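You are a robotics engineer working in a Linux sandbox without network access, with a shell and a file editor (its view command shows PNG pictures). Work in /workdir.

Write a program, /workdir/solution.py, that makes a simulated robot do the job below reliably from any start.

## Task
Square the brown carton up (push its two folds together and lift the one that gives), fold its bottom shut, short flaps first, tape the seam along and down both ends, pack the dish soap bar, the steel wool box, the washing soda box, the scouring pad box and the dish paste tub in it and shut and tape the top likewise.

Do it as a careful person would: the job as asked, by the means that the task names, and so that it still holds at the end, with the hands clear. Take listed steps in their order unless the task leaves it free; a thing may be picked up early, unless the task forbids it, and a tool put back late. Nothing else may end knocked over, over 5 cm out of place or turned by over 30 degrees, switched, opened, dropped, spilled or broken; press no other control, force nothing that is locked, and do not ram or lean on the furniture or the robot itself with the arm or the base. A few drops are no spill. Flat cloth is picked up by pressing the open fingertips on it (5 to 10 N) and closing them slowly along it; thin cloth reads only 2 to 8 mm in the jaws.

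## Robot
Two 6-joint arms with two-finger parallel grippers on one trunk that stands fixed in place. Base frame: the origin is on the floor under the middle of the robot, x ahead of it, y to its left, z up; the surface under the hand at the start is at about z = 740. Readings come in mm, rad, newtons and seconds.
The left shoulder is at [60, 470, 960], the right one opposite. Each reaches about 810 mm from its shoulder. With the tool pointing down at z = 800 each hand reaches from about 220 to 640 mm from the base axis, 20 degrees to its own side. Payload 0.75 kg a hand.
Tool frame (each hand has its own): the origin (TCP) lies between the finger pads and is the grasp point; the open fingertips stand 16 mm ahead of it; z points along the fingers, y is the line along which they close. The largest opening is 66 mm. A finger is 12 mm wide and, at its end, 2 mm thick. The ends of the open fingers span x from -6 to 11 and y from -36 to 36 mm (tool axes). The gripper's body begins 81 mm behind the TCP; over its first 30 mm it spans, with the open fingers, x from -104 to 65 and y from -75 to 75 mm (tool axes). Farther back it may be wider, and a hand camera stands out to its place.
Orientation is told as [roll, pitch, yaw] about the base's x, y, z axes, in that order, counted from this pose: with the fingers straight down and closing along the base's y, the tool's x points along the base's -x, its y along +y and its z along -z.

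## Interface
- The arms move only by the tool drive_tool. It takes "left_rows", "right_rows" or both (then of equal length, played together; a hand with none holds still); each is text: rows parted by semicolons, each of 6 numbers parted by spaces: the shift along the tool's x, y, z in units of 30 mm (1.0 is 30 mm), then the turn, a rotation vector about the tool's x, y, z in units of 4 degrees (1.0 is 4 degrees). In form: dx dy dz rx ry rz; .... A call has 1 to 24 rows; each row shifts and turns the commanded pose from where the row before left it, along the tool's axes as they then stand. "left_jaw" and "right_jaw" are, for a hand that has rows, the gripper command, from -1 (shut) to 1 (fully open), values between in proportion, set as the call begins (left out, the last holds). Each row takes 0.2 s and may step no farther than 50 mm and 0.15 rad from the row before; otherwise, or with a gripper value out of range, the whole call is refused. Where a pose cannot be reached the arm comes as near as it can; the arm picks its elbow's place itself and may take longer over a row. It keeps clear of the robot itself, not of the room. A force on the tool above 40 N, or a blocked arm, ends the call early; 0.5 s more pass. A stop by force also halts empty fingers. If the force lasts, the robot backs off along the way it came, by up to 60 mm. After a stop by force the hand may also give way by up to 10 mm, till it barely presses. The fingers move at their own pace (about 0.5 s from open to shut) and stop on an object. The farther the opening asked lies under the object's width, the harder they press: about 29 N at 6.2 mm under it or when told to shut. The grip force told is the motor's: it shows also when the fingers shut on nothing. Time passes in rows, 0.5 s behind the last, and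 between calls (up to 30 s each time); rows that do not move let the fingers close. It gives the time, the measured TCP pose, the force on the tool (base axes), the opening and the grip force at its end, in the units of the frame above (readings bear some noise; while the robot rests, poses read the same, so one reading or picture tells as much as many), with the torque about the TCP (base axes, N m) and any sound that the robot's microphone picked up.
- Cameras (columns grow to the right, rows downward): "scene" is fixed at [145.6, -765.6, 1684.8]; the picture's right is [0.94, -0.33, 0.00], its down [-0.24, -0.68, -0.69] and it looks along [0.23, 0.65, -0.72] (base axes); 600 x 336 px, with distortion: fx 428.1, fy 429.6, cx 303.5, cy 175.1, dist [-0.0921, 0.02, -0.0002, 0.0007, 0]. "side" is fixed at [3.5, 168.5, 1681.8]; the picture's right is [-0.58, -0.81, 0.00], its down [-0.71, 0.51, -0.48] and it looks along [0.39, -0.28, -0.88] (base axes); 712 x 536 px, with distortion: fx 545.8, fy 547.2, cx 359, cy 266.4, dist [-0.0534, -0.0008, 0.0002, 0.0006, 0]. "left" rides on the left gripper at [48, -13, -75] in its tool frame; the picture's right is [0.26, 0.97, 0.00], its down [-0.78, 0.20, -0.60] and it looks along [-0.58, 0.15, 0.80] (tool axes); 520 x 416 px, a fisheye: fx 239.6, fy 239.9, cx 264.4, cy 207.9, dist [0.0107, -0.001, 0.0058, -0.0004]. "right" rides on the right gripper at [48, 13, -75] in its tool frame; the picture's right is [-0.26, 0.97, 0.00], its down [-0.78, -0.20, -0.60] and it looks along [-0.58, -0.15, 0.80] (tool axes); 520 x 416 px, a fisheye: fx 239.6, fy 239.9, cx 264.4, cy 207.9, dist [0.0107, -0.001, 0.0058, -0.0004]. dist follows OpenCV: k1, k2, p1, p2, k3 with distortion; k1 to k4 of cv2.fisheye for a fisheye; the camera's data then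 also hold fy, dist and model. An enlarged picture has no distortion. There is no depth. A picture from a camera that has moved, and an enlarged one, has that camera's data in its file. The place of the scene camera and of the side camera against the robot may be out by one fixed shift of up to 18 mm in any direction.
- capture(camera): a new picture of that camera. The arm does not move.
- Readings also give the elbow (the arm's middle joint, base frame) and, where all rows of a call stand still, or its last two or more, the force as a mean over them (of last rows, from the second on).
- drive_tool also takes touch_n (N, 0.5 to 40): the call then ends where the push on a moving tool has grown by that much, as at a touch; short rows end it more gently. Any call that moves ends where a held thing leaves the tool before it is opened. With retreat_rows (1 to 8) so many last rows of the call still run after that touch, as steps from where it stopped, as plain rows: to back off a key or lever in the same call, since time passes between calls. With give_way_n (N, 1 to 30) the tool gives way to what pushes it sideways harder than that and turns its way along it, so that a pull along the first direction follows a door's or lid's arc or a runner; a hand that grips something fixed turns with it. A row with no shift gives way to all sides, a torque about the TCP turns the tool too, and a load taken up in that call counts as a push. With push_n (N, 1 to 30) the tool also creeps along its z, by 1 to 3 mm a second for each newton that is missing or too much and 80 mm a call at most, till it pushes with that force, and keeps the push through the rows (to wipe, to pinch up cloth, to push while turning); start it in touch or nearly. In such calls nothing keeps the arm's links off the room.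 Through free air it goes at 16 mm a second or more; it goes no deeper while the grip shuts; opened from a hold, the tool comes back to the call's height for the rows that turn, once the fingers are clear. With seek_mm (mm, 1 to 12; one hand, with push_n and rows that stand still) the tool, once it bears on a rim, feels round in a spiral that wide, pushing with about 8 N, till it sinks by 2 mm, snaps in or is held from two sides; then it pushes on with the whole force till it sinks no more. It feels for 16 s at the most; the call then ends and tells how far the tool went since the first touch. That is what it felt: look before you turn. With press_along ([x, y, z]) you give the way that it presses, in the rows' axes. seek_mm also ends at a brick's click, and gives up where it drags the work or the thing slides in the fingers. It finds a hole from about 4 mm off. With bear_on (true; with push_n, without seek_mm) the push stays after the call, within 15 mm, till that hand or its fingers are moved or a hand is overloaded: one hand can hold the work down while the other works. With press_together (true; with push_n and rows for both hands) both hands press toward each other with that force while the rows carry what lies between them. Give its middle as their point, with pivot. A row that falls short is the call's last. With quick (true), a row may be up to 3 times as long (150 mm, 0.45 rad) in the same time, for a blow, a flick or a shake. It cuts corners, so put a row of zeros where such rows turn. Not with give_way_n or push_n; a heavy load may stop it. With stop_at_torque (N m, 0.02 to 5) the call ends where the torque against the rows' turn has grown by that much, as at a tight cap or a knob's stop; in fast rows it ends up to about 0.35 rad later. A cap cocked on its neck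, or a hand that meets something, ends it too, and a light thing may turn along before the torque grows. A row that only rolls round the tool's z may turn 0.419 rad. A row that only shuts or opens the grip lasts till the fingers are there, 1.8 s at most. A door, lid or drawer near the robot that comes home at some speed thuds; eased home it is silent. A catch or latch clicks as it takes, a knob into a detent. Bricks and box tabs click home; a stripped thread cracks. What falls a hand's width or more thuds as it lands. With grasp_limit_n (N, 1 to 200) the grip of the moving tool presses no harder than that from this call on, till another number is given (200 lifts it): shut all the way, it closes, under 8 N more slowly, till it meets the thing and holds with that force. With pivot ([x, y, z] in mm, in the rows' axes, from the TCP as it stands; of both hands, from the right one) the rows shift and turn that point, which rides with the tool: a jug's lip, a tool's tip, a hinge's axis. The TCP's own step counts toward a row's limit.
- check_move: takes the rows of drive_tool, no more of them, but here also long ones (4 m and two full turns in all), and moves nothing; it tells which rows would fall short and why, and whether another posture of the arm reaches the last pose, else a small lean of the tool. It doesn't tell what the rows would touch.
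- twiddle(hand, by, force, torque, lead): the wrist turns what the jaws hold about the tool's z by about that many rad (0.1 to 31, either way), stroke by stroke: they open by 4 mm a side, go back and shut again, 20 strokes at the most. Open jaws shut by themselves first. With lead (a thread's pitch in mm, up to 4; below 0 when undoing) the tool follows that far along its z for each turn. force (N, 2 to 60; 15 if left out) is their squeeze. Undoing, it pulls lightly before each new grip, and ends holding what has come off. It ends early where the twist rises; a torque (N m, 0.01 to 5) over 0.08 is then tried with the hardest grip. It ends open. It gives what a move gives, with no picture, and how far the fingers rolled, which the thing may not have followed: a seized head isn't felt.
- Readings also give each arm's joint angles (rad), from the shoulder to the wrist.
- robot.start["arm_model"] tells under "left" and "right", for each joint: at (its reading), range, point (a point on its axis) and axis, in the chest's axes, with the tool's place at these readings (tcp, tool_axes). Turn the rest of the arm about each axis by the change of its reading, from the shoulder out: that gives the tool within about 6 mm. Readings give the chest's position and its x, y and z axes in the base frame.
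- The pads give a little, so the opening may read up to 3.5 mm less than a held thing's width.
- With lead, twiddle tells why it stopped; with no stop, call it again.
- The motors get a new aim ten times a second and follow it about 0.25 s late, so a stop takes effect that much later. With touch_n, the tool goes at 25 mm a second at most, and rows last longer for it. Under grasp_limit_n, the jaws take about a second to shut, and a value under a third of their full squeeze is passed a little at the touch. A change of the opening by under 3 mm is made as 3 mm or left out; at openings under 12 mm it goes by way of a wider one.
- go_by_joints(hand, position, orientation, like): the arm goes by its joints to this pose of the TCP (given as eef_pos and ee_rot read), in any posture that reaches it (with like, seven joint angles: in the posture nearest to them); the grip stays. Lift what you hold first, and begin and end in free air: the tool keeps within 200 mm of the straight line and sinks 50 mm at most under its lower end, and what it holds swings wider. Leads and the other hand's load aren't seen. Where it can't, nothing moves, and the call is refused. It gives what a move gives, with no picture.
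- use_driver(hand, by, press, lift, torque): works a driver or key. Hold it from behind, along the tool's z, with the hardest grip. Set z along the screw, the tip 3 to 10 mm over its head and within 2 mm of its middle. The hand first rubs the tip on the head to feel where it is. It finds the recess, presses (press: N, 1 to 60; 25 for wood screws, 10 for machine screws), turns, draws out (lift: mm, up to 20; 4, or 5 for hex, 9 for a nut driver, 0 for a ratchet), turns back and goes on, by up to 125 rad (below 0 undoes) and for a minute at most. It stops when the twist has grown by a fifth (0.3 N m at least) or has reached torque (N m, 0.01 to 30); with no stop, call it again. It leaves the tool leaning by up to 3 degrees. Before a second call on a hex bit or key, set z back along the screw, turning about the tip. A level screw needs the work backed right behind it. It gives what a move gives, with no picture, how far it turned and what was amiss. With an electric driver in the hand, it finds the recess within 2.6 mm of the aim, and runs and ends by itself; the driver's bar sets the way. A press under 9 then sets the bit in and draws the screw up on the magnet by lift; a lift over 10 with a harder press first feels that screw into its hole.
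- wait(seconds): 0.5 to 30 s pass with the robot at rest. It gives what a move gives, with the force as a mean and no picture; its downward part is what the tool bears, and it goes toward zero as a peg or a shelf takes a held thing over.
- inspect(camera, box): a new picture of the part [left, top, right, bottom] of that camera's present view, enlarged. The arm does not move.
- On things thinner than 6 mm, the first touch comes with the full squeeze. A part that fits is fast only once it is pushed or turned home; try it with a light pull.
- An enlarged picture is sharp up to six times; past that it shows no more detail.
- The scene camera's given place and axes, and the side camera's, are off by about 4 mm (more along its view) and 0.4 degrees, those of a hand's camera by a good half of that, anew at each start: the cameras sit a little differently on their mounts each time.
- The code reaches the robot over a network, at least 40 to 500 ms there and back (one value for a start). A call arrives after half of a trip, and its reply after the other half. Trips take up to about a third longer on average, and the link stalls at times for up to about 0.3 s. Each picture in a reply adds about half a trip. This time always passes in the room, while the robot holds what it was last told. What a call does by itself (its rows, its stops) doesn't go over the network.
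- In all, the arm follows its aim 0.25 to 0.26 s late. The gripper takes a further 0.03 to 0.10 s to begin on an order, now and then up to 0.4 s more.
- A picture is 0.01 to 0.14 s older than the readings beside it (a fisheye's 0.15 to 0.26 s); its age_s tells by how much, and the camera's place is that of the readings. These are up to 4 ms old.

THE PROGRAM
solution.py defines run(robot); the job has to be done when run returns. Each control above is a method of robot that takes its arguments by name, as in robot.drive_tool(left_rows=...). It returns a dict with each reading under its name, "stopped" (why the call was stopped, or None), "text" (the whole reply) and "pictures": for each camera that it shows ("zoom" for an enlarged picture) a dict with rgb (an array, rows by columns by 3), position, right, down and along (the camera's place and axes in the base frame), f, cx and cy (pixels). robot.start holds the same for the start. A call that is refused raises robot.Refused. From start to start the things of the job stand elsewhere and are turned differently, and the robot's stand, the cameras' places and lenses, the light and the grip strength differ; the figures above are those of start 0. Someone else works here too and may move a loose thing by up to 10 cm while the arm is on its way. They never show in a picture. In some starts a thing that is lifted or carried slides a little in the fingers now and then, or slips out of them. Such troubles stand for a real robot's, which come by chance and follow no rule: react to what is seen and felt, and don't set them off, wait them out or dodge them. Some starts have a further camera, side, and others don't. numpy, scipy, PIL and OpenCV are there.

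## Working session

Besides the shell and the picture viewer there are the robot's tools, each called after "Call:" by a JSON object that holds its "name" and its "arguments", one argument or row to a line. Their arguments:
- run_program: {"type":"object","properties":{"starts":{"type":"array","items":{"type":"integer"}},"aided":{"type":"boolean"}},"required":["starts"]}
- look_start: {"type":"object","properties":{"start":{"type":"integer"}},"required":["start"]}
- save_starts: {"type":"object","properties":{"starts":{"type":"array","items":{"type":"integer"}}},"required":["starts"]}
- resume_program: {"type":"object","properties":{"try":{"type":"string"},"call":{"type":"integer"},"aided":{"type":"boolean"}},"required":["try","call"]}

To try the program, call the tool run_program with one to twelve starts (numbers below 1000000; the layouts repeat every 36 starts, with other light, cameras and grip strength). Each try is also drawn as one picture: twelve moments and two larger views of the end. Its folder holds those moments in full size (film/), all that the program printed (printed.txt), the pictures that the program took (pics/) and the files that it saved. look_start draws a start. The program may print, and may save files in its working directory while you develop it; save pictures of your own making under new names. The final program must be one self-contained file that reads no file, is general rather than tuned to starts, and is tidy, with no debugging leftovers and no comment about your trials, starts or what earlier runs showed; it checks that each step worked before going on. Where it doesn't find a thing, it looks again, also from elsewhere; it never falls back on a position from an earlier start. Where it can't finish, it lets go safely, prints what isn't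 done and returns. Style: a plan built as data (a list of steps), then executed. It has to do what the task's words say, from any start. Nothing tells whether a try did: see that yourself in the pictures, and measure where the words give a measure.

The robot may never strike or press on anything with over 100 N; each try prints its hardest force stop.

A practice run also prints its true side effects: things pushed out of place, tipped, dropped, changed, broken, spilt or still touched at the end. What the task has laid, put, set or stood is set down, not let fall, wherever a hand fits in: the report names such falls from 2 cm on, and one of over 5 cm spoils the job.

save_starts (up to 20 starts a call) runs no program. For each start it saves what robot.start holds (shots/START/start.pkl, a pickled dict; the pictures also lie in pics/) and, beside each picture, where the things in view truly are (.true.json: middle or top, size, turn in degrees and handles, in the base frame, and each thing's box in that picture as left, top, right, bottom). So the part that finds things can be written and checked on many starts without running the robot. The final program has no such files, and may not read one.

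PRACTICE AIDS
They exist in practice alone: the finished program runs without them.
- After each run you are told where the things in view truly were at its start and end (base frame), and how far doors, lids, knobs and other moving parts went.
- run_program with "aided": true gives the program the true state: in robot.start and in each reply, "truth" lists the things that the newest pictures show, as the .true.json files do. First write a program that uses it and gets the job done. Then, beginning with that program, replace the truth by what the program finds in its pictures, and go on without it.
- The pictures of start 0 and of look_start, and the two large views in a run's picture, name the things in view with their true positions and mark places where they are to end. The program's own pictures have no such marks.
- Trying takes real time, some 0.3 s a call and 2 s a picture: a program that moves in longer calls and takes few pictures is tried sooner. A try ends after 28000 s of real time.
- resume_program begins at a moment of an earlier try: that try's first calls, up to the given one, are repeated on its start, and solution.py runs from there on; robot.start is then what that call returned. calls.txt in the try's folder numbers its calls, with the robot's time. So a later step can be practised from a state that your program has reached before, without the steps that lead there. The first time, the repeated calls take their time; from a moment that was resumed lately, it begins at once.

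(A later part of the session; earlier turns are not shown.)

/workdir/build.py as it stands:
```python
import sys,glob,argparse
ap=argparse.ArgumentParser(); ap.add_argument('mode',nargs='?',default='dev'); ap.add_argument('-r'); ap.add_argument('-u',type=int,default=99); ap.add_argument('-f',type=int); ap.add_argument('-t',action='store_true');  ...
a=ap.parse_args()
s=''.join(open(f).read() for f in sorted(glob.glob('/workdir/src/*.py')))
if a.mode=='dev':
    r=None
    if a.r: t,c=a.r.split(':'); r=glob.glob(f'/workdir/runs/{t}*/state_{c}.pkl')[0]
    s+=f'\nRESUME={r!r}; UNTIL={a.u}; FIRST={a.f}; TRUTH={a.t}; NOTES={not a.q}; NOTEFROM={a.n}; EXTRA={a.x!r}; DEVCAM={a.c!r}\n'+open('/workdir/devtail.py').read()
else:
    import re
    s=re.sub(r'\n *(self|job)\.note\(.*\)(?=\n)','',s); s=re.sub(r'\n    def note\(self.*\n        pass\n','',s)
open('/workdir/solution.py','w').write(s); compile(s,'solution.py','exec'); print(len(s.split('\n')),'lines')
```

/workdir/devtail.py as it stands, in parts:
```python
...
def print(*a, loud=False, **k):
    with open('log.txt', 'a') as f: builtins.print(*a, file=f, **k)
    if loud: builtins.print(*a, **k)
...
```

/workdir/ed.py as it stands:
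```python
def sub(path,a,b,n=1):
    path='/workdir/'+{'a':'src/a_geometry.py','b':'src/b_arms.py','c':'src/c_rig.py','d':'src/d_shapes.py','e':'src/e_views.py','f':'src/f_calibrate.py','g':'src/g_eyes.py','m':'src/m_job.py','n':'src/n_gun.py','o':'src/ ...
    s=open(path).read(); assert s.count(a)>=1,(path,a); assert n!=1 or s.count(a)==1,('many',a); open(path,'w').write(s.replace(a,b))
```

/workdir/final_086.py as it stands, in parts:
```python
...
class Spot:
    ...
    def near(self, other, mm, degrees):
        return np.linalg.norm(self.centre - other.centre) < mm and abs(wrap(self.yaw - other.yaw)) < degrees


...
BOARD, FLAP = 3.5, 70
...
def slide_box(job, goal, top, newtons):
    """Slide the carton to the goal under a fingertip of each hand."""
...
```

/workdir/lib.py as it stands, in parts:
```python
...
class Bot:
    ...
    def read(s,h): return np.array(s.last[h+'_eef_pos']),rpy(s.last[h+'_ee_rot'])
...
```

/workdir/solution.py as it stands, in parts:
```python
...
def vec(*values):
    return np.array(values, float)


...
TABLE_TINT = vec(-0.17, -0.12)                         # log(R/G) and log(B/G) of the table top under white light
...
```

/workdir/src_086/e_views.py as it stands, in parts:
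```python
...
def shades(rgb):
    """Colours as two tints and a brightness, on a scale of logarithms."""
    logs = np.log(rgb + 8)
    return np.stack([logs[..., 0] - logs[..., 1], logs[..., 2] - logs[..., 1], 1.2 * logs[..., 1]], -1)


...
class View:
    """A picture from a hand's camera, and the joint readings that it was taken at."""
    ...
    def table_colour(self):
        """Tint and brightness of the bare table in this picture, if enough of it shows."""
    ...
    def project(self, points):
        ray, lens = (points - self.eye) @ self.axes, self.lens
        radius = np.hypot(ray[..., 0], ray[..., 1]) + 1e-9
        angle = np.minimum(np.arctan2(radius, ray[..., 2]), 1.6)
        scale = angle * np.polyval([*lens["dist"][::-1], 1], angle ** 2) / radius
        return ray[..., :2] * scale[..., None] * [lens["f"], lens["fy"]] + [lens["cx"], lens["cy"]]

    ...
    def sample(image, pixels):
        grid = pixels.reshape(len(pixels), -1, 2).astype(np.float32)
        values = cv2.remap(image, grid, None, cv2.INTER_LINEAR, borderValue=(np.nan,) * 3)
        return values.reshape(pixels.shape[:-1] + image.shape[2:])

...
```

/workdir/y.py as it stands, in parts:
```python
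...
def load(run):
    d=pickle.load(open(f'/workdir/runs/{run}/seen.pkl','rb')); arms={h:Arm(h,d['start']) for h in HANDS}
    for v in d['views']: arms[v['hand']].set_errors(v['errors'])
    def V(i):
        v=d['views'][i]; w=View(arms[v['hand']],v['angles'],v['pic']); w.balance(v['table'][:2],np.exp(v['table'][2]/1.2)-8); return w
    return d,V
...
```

View /workdir/v/a.png

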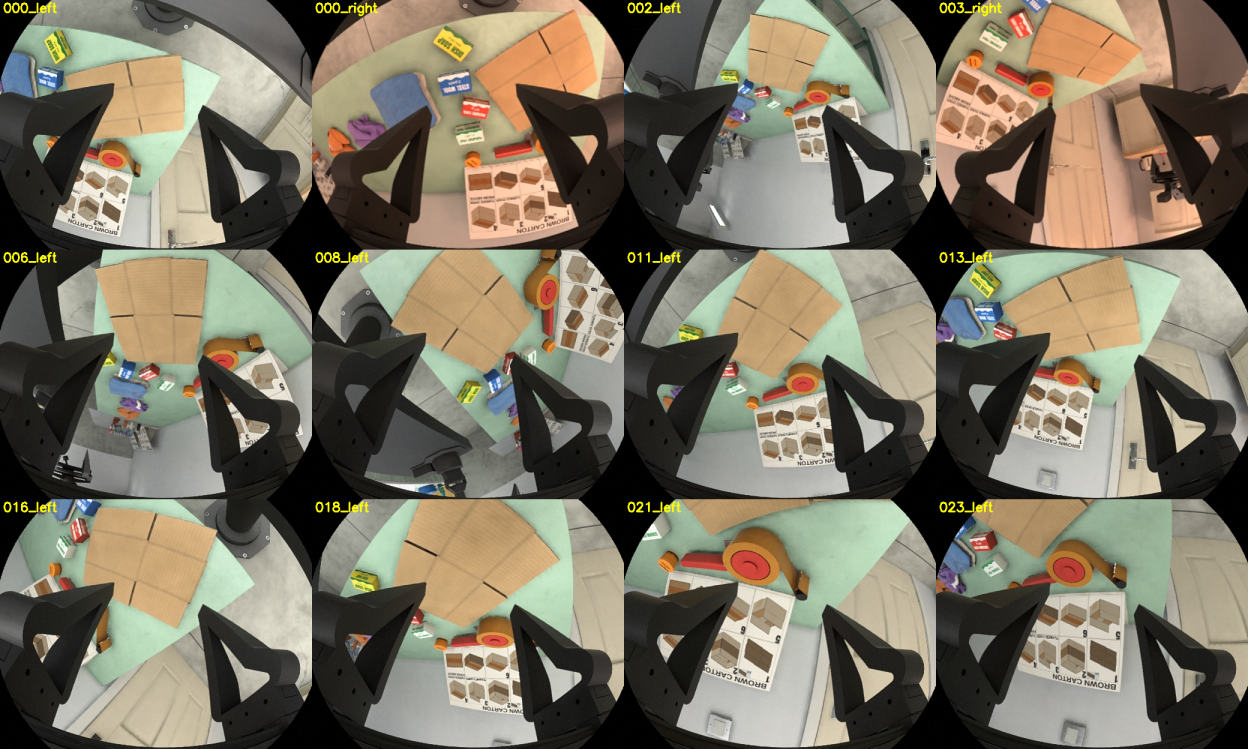

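View /workdir/v/e1.png

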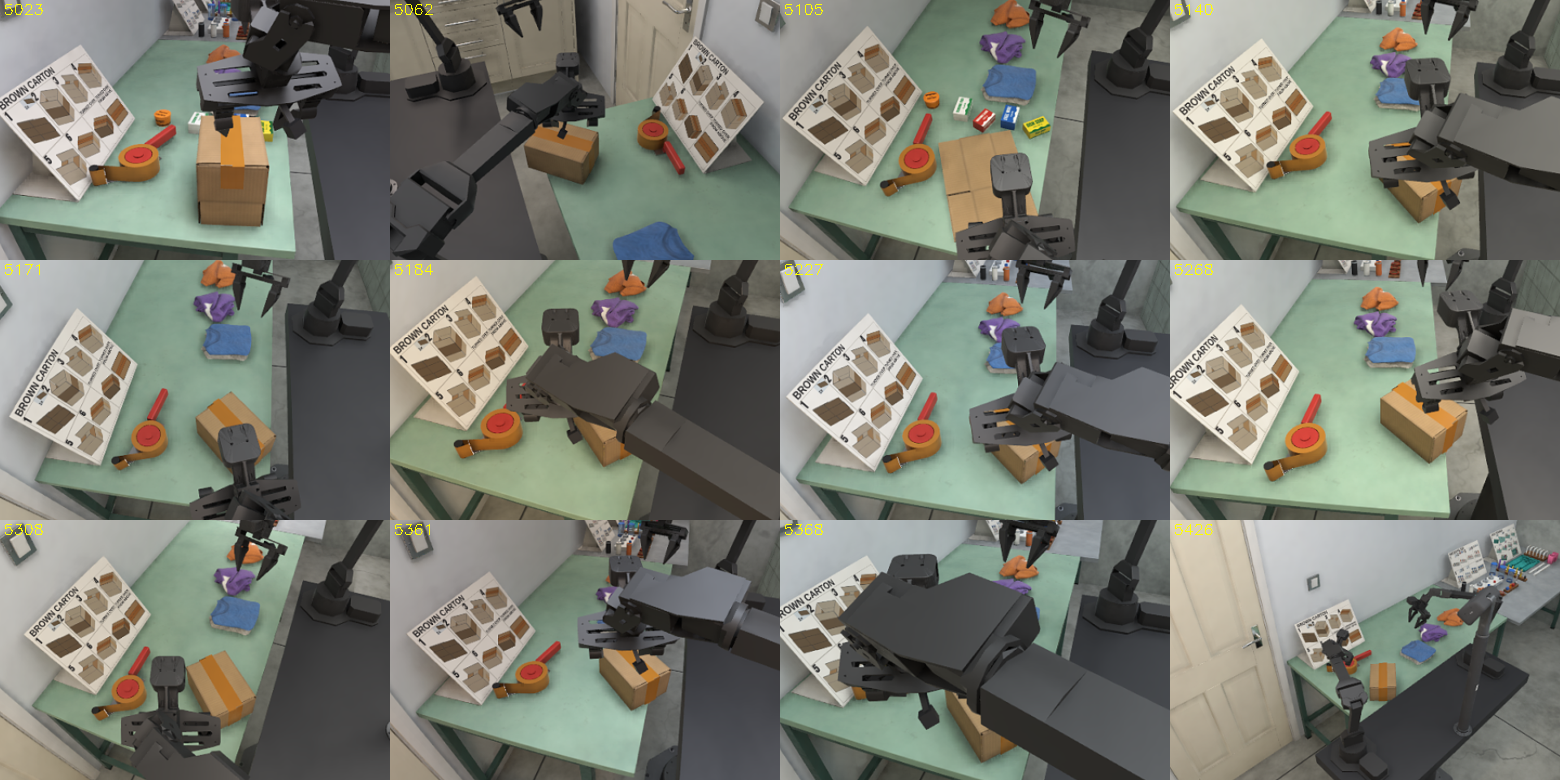

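View /workdir/v/e2.png

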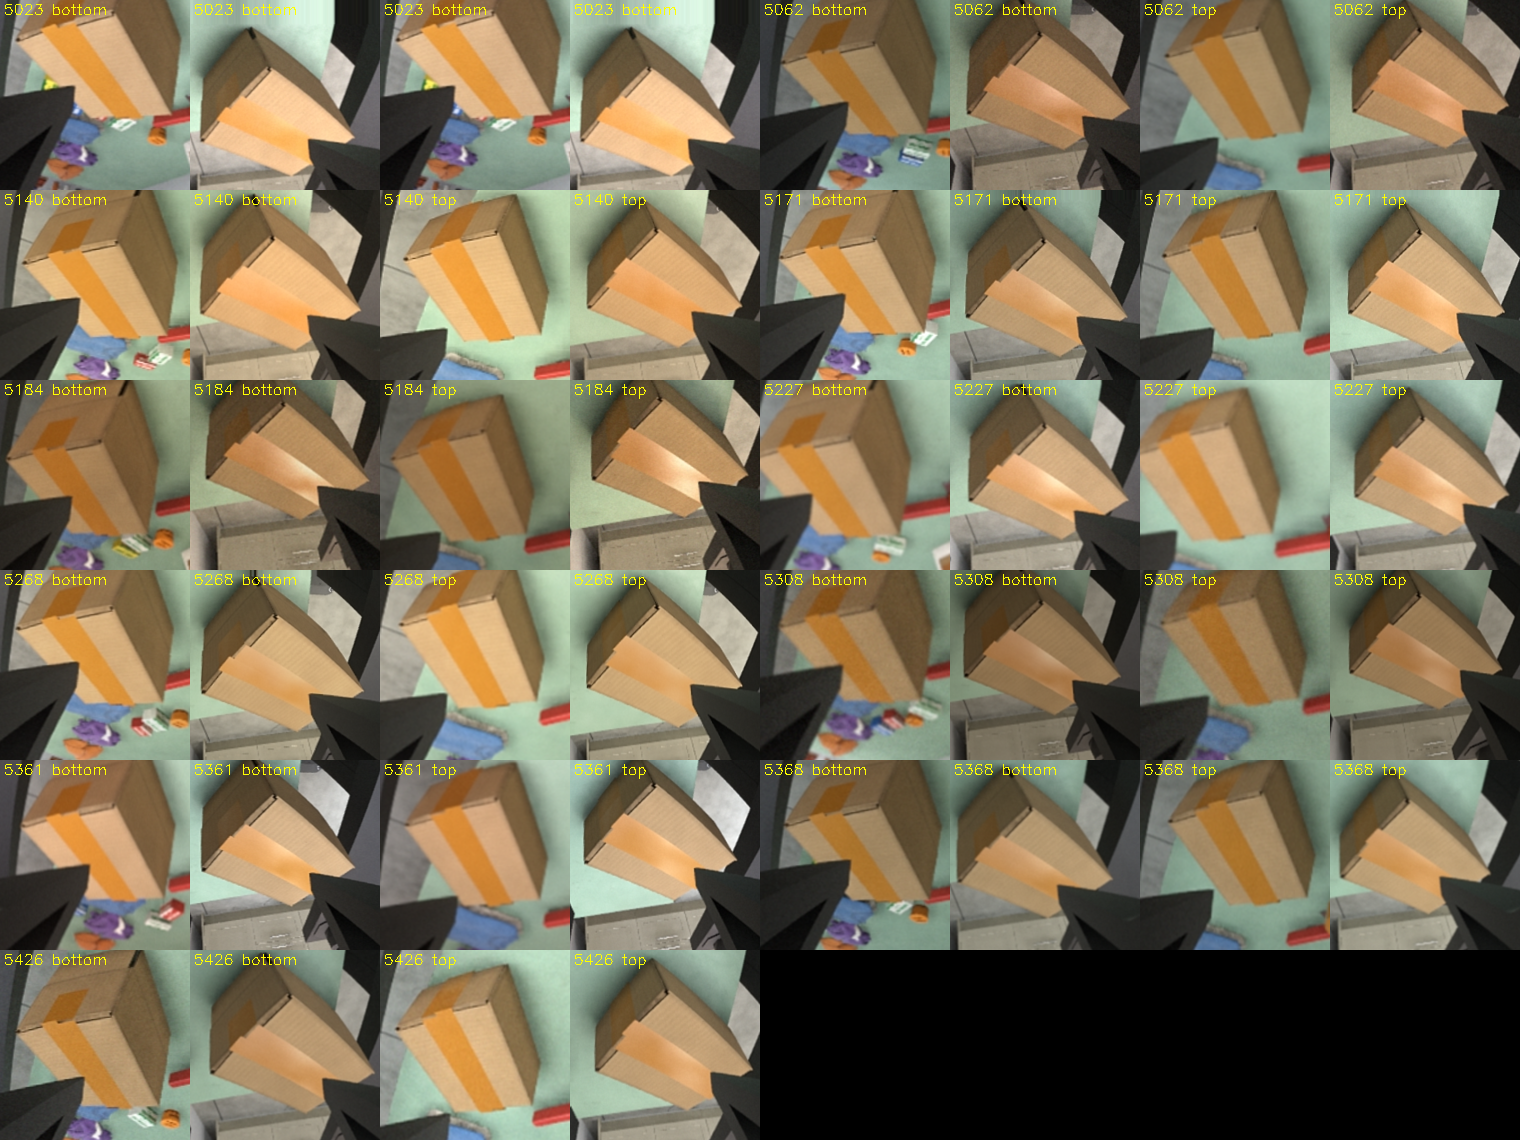

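```bash
cd /workdir; sed -n 1,23p src/e_views.py; cat sv.py | head -40; python3 -c "
import json;print(json.load(open('runs/086_start5105/pics/002_left.json')))"; grep -n -A8 'def station' src/m_job.py;  grep -n -A8 'def taping_place' src/m_job.py; ls runs/086_start5105/pics | grep png | head -30 | tr '\n' ' '
```

```text
# ---------------------------------------------------------------- pictures

ARM_ERRORS = np.r_[[0.04] * 6, [0.008] * 2, [3.0] * 3, [0.005] * 3, [2.5] * 3]   # their usual sizes
TABLE_TINT = vec(-0.17, -0.12)                         # log(R/G) and log(B/G) of the table top under white light
TABLE_COLOUR = vec(150, 180, 160)
MAP = np.stack(np.meshgrid(np.arange(170, 780, 3), np.arange(-560, 480, 3), TABLE, indexing="ij"), -1)[:, :, 0]
COLOURS = {                                            # hue and its spread (degrees), least and most saturation
    "table": (215, 42, 0.10, 0.42), "card": (297, 36, 0.20, 0.95), "tape": (297, 25, 0.55, 9), "red": (353, 24, 0.42, 9),
}


def shades(rgb):
    """Colours as two tints and a brightness, on a scale of logarithms."""
    logs = np.log(rgb + 8)
    return np.stack([logs[..., 0] - logs[..., 1], logs[..., 2] - logs[..., 1], 1.2 * logs[..., 1]], -1)


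def ramp(value, width):
    return np.clip(0.5 + value / width, 0, 1)


# offline access to a run's seen.pkl
exec(open('/workdir/off.py').read())
def seen(run):
    d=pickle.load(open(glob.glob(f'/workdir/runs/{run}*/seen.pkl')[0],'rb')); arms={h:Arm(h,d['start']) for h in HANDS}; V=[]
    for v in d['views']: arms[v['hand']].set_errors(v['errors'])
    for v in d['views']:
        w=View(arms[v['hand']],v['angles'],v['pic']); w.balance(v['table'][:2],np.exp(v['table'][2]/1.2)-8); V.append(w)
    return d,arms,V
{'position': [294.8, 346.9, 1134.5], 'right': [0.8317, 0.5369, -0.1415], 'down': [0.312, -0.2412, 0.9189], 'along': [0.4592, -0.8085, -0.3681], 'f': 239.6, 'cx': 264.4, 'cy': 207.9, 'fy': 239.9, 'dist': [0.0107, -0.001, 0.0058, -0.0004], 'model': 'fisheye', 'age_s': 0.223}
27:    def station(self, yaw, x=345):
28-        """Where the standing carton is worked on: well on the table, and as near the arms as that allows."""
29-        beyond = max(0, self.eyes.table_near + 70 - x)
30-        return Spot(vec(x + beyond, 10 - 0.3 * beyond), yaw)
31-
32-    def taping_place(self):
33-        """Placed and turned so, the carton has its whole seam within reach of the gun."""
34-        beyond = max(0, self.eyes.table_near - 296)
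35-        return Spot(vec(345 + beyond, 10 - 0.15 * beyond), 137 - 0.15 * beyond)
32:    def taping_place(self):
33-        """Placed and turned so, the carton has its whole seam within reach of the gun."""
34-        beyond = max(0, self.eyes.table_near - 296)
35-        return Spot(vec(345 + beyond, 10 - 0.15 * beyond), 137 - 0.15 * beyond)
36-
37-    def lane(self):
38-        """The carton's seam, headed the way the tape is laid; its across points to the far side."""
39-        return Spot(self.box.centre, self.box.yaw - 180)
40-
000_left.png 000_right.png 000_scene.png 000_side.png 002_left.png 003_right.png 006_left.png 008_left.png 011_left.png 013_left.png 016_left.png 018_left.png 021_left.png 023_left.png 027_right.png 030_right.png 032_right.png 035_right.png 037_right.png 040_right.png 042_right.png 044_right.png 049_left.png 050_right.png 052_left.png 055_left.png 057_left.png 060_left.png 062_left.png 065_left.png 
```

```bash
cd /workdir; cat > /tmp/cast.py <<'E'
import sys,glob,json,cv2,numpy as np,types,multiprocessing as mp
m=types.ModuleType('devsol'); sys.modules['devsol']=m; exec(''.join(open(f).read() for f in sorted(glob.glob('/workdir/src/*.py'))),m.__dict__)
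def view(f):
    c=json.load(open(f)); v=m.View.__new__(m.View); v.lens=c; v.eye=np.array(c['position']); v.axes=np.c_[c['right'],c['down'],c['along']]
    v.rgb=cv2.GaussianBlur(cv2.imread(f[:-4]+'png')[:,:,::-1].astype(np.float32),(0,0),0.7); v.shades=m.shades(v.rgb); return v
grid=np.stack(np.meshgrid(np.arange(280,740,8),np.arange(-400,240,8),m.TABLE),-1).reshape(-1,3)
def one(d):
    out=[]
    for h in ('left','right'):
        fs=sorted(glob.glob(d+f'/pics/*_{h}.json'))[1:9]; R=[]
        for f in fs:
            v=view(f); px=v.project(grid); t=v.sample(v.shades,px)[:,:2]; rgb=v.sample(v.rgb,px)
            old=v.table_colour(); n=((t[:,0]<-.05)&(t[:,0]>-.4)&(t[:,1]<0)&(t[:,1]>-.35)&(rgb[:,1]>55)).sum()
            wide=(t[:,0]<.14)&(t[:,0]>-.45)&(t[:,1]<.1)&(t[:,1]>-.5)&(t.sum(1)<-.1)&(rgb[:,1]>55)
            R.append([*(old[0] if old else (np.nan,np.nan)),n,*np.median(t[wide],axis=0),wide.sum(),*np.nanmedian(t[(t[:,0]>.14)&(rgb[:,1]>55)],axis=0)])
        out.append((d[-4:]+h[0],np.nanmedian(np.array(R),axis=0)))
    return out
import warnings; warnings.simplefilter('ignore')
np.set_printoptions(precision=2,suppress=True,linewidth=150)
A=sum(mp.Pool(2).map(one,sorted(glob.glob('/workdir/runs/08[0126]_*')+glob.glob('/workdir/runs/07[6-9]_*'))),[])
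A=[a for a in A if np.ndim(a[1])]
print(len(A))
for k in (3,4):
    A.sort(key=lambda a:a[1][k])
    for a in A[:3]+A[-5:]: print(a[0],a[1])
    print()
E
timeout 100 python3 /tmp/cast.py
```

```text
164
4226l [  -0.23   -0.08 1832.     -0.22   -0.08 2868.5     0.42   -0.14]
rt31r [  -0.2    -0.1  1326.     -0.2    -0.1  1518.      0.15   -0.27]
4226r [  -0.2    -0.11 1485.5    -0.2    -0.11 1818.5     0.15   -0.28]
5184r [  -0.09   -0.21 1198.     -0.08   -0.21 1437.5     0.25   -0.39]
1050l [  -0.08   -0.16 1265.5    -0.08   -0.17 1571.      0.26   -0.34]
2010l [  -0.08   -0.16 1121.     -0.07   -0.16 1402.5     0.27   -0.33]
2089r [  -0.06   -0.16  258.     -0.04   -0.17 1461.      0.3    -0.33]
5105r [    nan     nan    1.      0.06   -0.26 1317.      0.39   -0.43]

5105r [    nan     nan    1.      0.06   -0.26 1317.      0.39   -0.43]
5184r [  -0.09   -0.21 1198.     -0.08   -0.21 1437.5     0.25   -0.39]
4265l [  -0.11   -0.2  1354.     -0.11   -0.21 1640.      0.23   -0.38]
rt30r [  -0.21   -0.08 1355.5    -0.19   -0.08 2117.      0.33   -0.24]
rt31l [  -0.2    -0.08 1506.5    -0.2    -0.08 1656.      0.15   -0.25]
rt16r [  -0.23   -0.07 1551.     -0.19   -0.08 2625.5     0.39   -0.41]
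2283r [  -0.19   -0.08 1459.     -0.18   -0.08 1527.      0.16   -0.25]
2047r [  -0.18   -0.07 1334.     -0.18   -0.07 1359.5     0.17   -0.24]
```

```bash
cd /workdir; python3 - <<'E'
from ed import sub
sub('e','''    def table_colour(self):
        """Tint and brightness of the bare table in this picture, if enough of it shows."""''','''    def table_colour(self, usual):
        """Tint and brightness of the bare table, if enough of it shows. Till its usual tint is known, it is the greenest part."""''')
sub('e','''        bare = (tint[:, 0] < -0.05) & (tint[:, 0] > -0.4) & (tint[:, 1] < 0) & (tint[:, 1] > -0.35) & (rgb[:, 1] > 55)
''','''        bright = rgb[:, 1] > 55
        if usual is None:
            usual = np.median(tint[bright][np.argsort(tint[bright].sum(1))[:600]], axis=0)
        bare = bright & ((tint - usual < 0.12) & (tint - usual > -0.23)).all(1)
''')
sub('g','''view.table_colour() or (None, 180)''','''view.table_colour(next(iter(self.tints[hand]), None)) or (None, 180)''')
sub('m','''    for _ in range(4):
        if job.box.near(goal, 15, 5):
            return
        slide_box(job, goal, job.hinge + BOARD, 7)
''','''    """Slide the taped carton to the goal, pressing harder and settling for a little less each time it falls short."""
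    for newtons, distance, angle in ((7, 15, 5), (7, 15, 5), (9, 18, 6), (11, 23, 8), (11, 28, 10)):
        if job.box.near(goal, distance, angle):
            return
        slide_box(job, goal, job.hinge + BOARD, newtons)
''')
E
cat > /tmp/cast2.py <<'E'
exec(open('/tmp/cast.py').read().split('def one')[0])
o=types.ModuleType('old'); exec(open('/workdir/final_086.py').read(),o.__dict__)
def one(d):
    out=[]
    for h in ('left','right'):
        fs=sorted(glob.glob(d+f'/pics/*_{h}.json'))[1:]; fs=fs[:3]+fs[3::9]; A=[];B=[];first=None; db=[]
        for f in fs:
            v=view(f); a=o.View.table_colour(v); b=v.table_colour(first)
            if b and first is None: first=b[0]
            if a: A.append(a[0])
            if b: B.append(b[0])
            db.append(abs(np.log((a[1] if a else 180)/(b[1] if b else 180))))
        if fs: out.append((d[-4:]+h[0],np.median(A,axis=0) if A else np.zeros(2),np.median(B,axis=0),first,max(db),np.mean(np.array(db)>.05)))
    return out
np.set_printoptions(precision=3,suppress=True,linewidth=150)
R=sum(mp.Pool(2).map(one,sorted(glob.glob('/workdir/runs/08[0126]_*'))),[])
R.sort(key=lambda r:-abs(r[1]-r[2]).max()); print(len(R))
for r in R[:6]: print(*r)
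R.sort(key=lambda r:-r[4])
for r in R[:6]: print(*r)
print('first vs median',max(abs(r[2]-r[3]).max() for r in R))
E
timeout 150 python3 /tmp/cast2.py; python3 build.py final
```

```text
96
5105r [0. 0.] [ 0.056 -0.258] [ 0.058 -0.255] 0.15173322 0.4166666666666667
2089r [-0.056 -0.165] [-0.036 -0.164] [-0.032 -0.163] 0.18197754 0.9090909090909091
2010l [-0.077 -0.159] [-0.068 -0.163] [-0.064 -0.166] 0.060662553 0.125
4342l [-0.139 -0.164] [-0.137 -0.171] [-0.137 -0.164] 0.11581909 0.5
5184r [-0.088 -0.21 ] [-0.084 -0.209] [-0.085 -0.211] 0.021494264 0.0
4421l [-0.115 -0.131] [-0.114 -0.134] [-0.114 -0.128] 0.17540501 0.5
2087l [-0.202 -0.114] [-0.202 -0.114] [-0.177 -0.156] 0.2331144 0.14285714285714285
2089r [-0.056 -0.165] [-0.036 -0.164] [-0.032 -0.163] 0.18197754 0.9090909090909091
4421l [-0.115 -0.131] [-0.114 -0.134] [-0.114 -0.128] 0.17540501 0.5
5184l [-0.094 -0.203] [-0.092 -0.203] [-0.099 -0.194] 0.15575211 0.14285714285714285
2361l [-0.167 -0.145] [-0.167 -0.145] [-0.168 -0.143] 0.15537992 0.14285714285714285
5105r [0. 0.] [ 0.056 -0.258] [ 0.058 -0.255] 0.15173322 0.4166666666666667
first vs median 0.04212004
2184 lines
```

```bash
cd /workdir; cat > /tmp/cast3.py <<'E'
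exec(open('/tmp/cast.py').read().split('def one')[0])
o=types.ModuleType('old'); exec(open('/workdir/final_086.py').read(),o.__dict__)
np.set_printoptions(precision=2,suppress=True,linewidth=150)
for d,h in (('082_start4342','left'),('080_start2087','left'),('086_start5184','left'),('080_start2361','left')):
    first=None
    for f in sorted(glob.glob(f'/workdir/runs/{d}/pics/*_{h}.json'))[1:]:
        v=view(f); a=o.View.table_colour(v); b=v.table_colour(first)
        if b and first is None: first=b[0]
        if abs(np.log((a[1] if a else 180)/(b[1] if b else 180)))>.05: print(f[-28:],a,b)
E
python3 /tmp/cast3.py | head -40
```

```text
start4342/pics/002_left.json (array([-0.14, -0.16], dtype=float32), np.float32(198.3821)) None
start4342/pics/006_left.json (array([-0.14, -0.16], dtype=float32), np.float32(194.99643)) None
start4342/pics/008_left.json (array([-0.14, -0.16], dtype=float32), np.float32(202.10269)) None
start2087/pics/002_left.json (array([-0.2 , -0.11], dtype=float32), np.float32(200.46869)) (array([-0.18, -0.16], dtype=float32), np.float32(158.78381))
start5184/pics/002_left.json (array([-0.1 , -0.19], dtype=float32), np.float32(154.03883)) None
start2361/pics/002_left.json (array([-0.17, -0.14], dtype=float32), np.float32(210.2583)) None
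```

```bash
cd /workdir; python3 - <<'E'
from ed import sub
sub('e','''        """Tint and brightness of the bare table, if enough of it shows. Till its usual tint is known, it is the greenest part."""''','''        """Tint and brightness of the bare table in this picture, if enough of it shows near that usual tint."""''')
sub('e','''        bright = rgb[:, 1] > 55
        if usual is None:
            usual = np.median(tint[bright][np.argsort(tint[bright].sum(1))[:600]], axis=0)
        bare = bright & ((tint - usual < 0.12) & (tint - usual > -0.23)).all(1)
''','''        bare = ((tint - usual < 0.12) & (tint - usual > -0.23)).all(1) & (rgb[:, 1] > 55)
''')
sub('e','''TABLE_COLOUR = vec(150, 180, 160)''','''WARM_CAST = vec(0.19, -0.11)                           # what a camera with a strong reddish cast adds to a tint
TABLE_COLOUR = vec(150, 180, 160)''')
sub('g','''        tint, brightness = view.table_colour(next(iter(self.tints[hand]), None)) or (None, 180)
''','''        cast = [np.median(self.tints[hand], axis=0)] if self.tints[hand] else [TABLE_TINT + WARM_CAST, TABLE_TINT - WARM_CAST]
        tint, brightness = next(filter(None, map(view.table_colour, [TABLE_TINT, *cast])), (None, 180))
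''')
s=open('/tmp/cast2.py').read().replace('b=v.table_colour(first)','b=next(filter(None,map(v.table_colour,[m.TABLE_TINT,*([np.median(B,axis=0)] if B else [m.TABLE_TINT+m.WARM_CAST,m.TABLE_TINT-m.WARM_CAST])])),None)')
open('/tmp/cast2.py','w').write(s)
E
timeout 150 python3 /tmp/cast2.py; python3 build.py final; grep -n -A9 'def picture' solution.py; grep -n -A10 '^def slide_shut_box' solution.py; timeout 100 python3 dry.py 3 -q 2>&1 | tail -3
```

```text
96
5105r [0. 0.] [ 0.056 -0.258] [ 0.058 -0.255] 0.15173322 0.4166666666666667
2089r [-0.056 -0.165] [-0.055 -0.164] [-0.056 -0.166] 0.07099011 0.2727272727272727
2010l [-0.077 -0.159] [-0.077 -0.159] [-0.079 -0.151] 0.0 0.0
2010r [-0.132 -0.122] [-0.132 -0.122] [-0.132 -0.122] 0.0 0.0
2047l [-0.158 -0.087] [-0.158 -0.087] [-0.158 -0.086] 0.0 0.0
2047r [-0.176 -0.066] [-0.176 -0.066] [-0.176 -0.066] 0.0 0.0
5105r [0. 0.] [ 0.056 -0.258] [ 0.058 -0.255] 0.15173322 0.4166666666666667
2089r [-0.056 -0.165] [-0.055 -0.164] [-0.056 -0.166] 0.07099011 0.2727272727272727
2010l [-0.077 -0.159] [-0.077 -0.159] [-0.079 -0.151] 0.0 0.0
2010r [-0.132 -0.122] [-0.132 -0.122] [-0.132 -0.122] 0.0 0.0
2047l [-0.158 -0.087] [-0.158 -0.087] [-0.158 -0.086] 0.0 0.0
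2047r [-0.176 -0.066] [-0.176 -0.066] [-0.176 -0.066] 0.0 0.0
first vs median 0.008090094
2183 lines
866:    def picture(self, hand):
867-        view = View(self.rig.arms[hand], self.rig.angles(hand), self.rig.call("capture", camera=hand)["pictures"][hand])
868-        cast = [np.median(self.tints[hand], axis=0)] if self.tints[hand] else [TABLE_TINT + WARM_CAST, TABLE_TINT - WARM_CAST]
869-        tint, brightness = next(filter(None, map(view.table_colour, [TABLE_TINT, *cast])), (None, 180))
870-        if tint is not None:
871-            self.tints[hand].append(tint)
872-        view.balance(np.median(self.tints[hand] or [TABLE_TINT], axis=0), brightness)
873-        return view
874-
875-    def look(self, hand, target, stances, above=860):
1452:def slide_shut_box(job, goal):
1453-    """Slide the taped carton to the goal, pressing harder and settling for a little less each time it falls short."""
1454-    for newtons, distance, angle in ((7, 15, 5), (7, 15, 5), (9, 18, 6), (11, 23, 8), (11, 28, 10)):
1455-        if job.box.near(goal, distance, angle):
1456-            return
1457-        slide_box(job, goal, job.hinge + BOARD, newtons)
1458-        job.see_box(goal, SHUT)
1459-    raise Trouble("the carton does not come to its place")
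1460-
1461-
1462-def turn_over(job):
10 r lift n=1 3:-4 n325
25 r lift n=1 3:-5 n325
```

```bash
cd /workdir; cp solution.py final_087.py; rm -rf src_087; cp -r src src_087; grep -c -E 'note\(|truth|pickle|open\(' solution.py
```

```text
0
```

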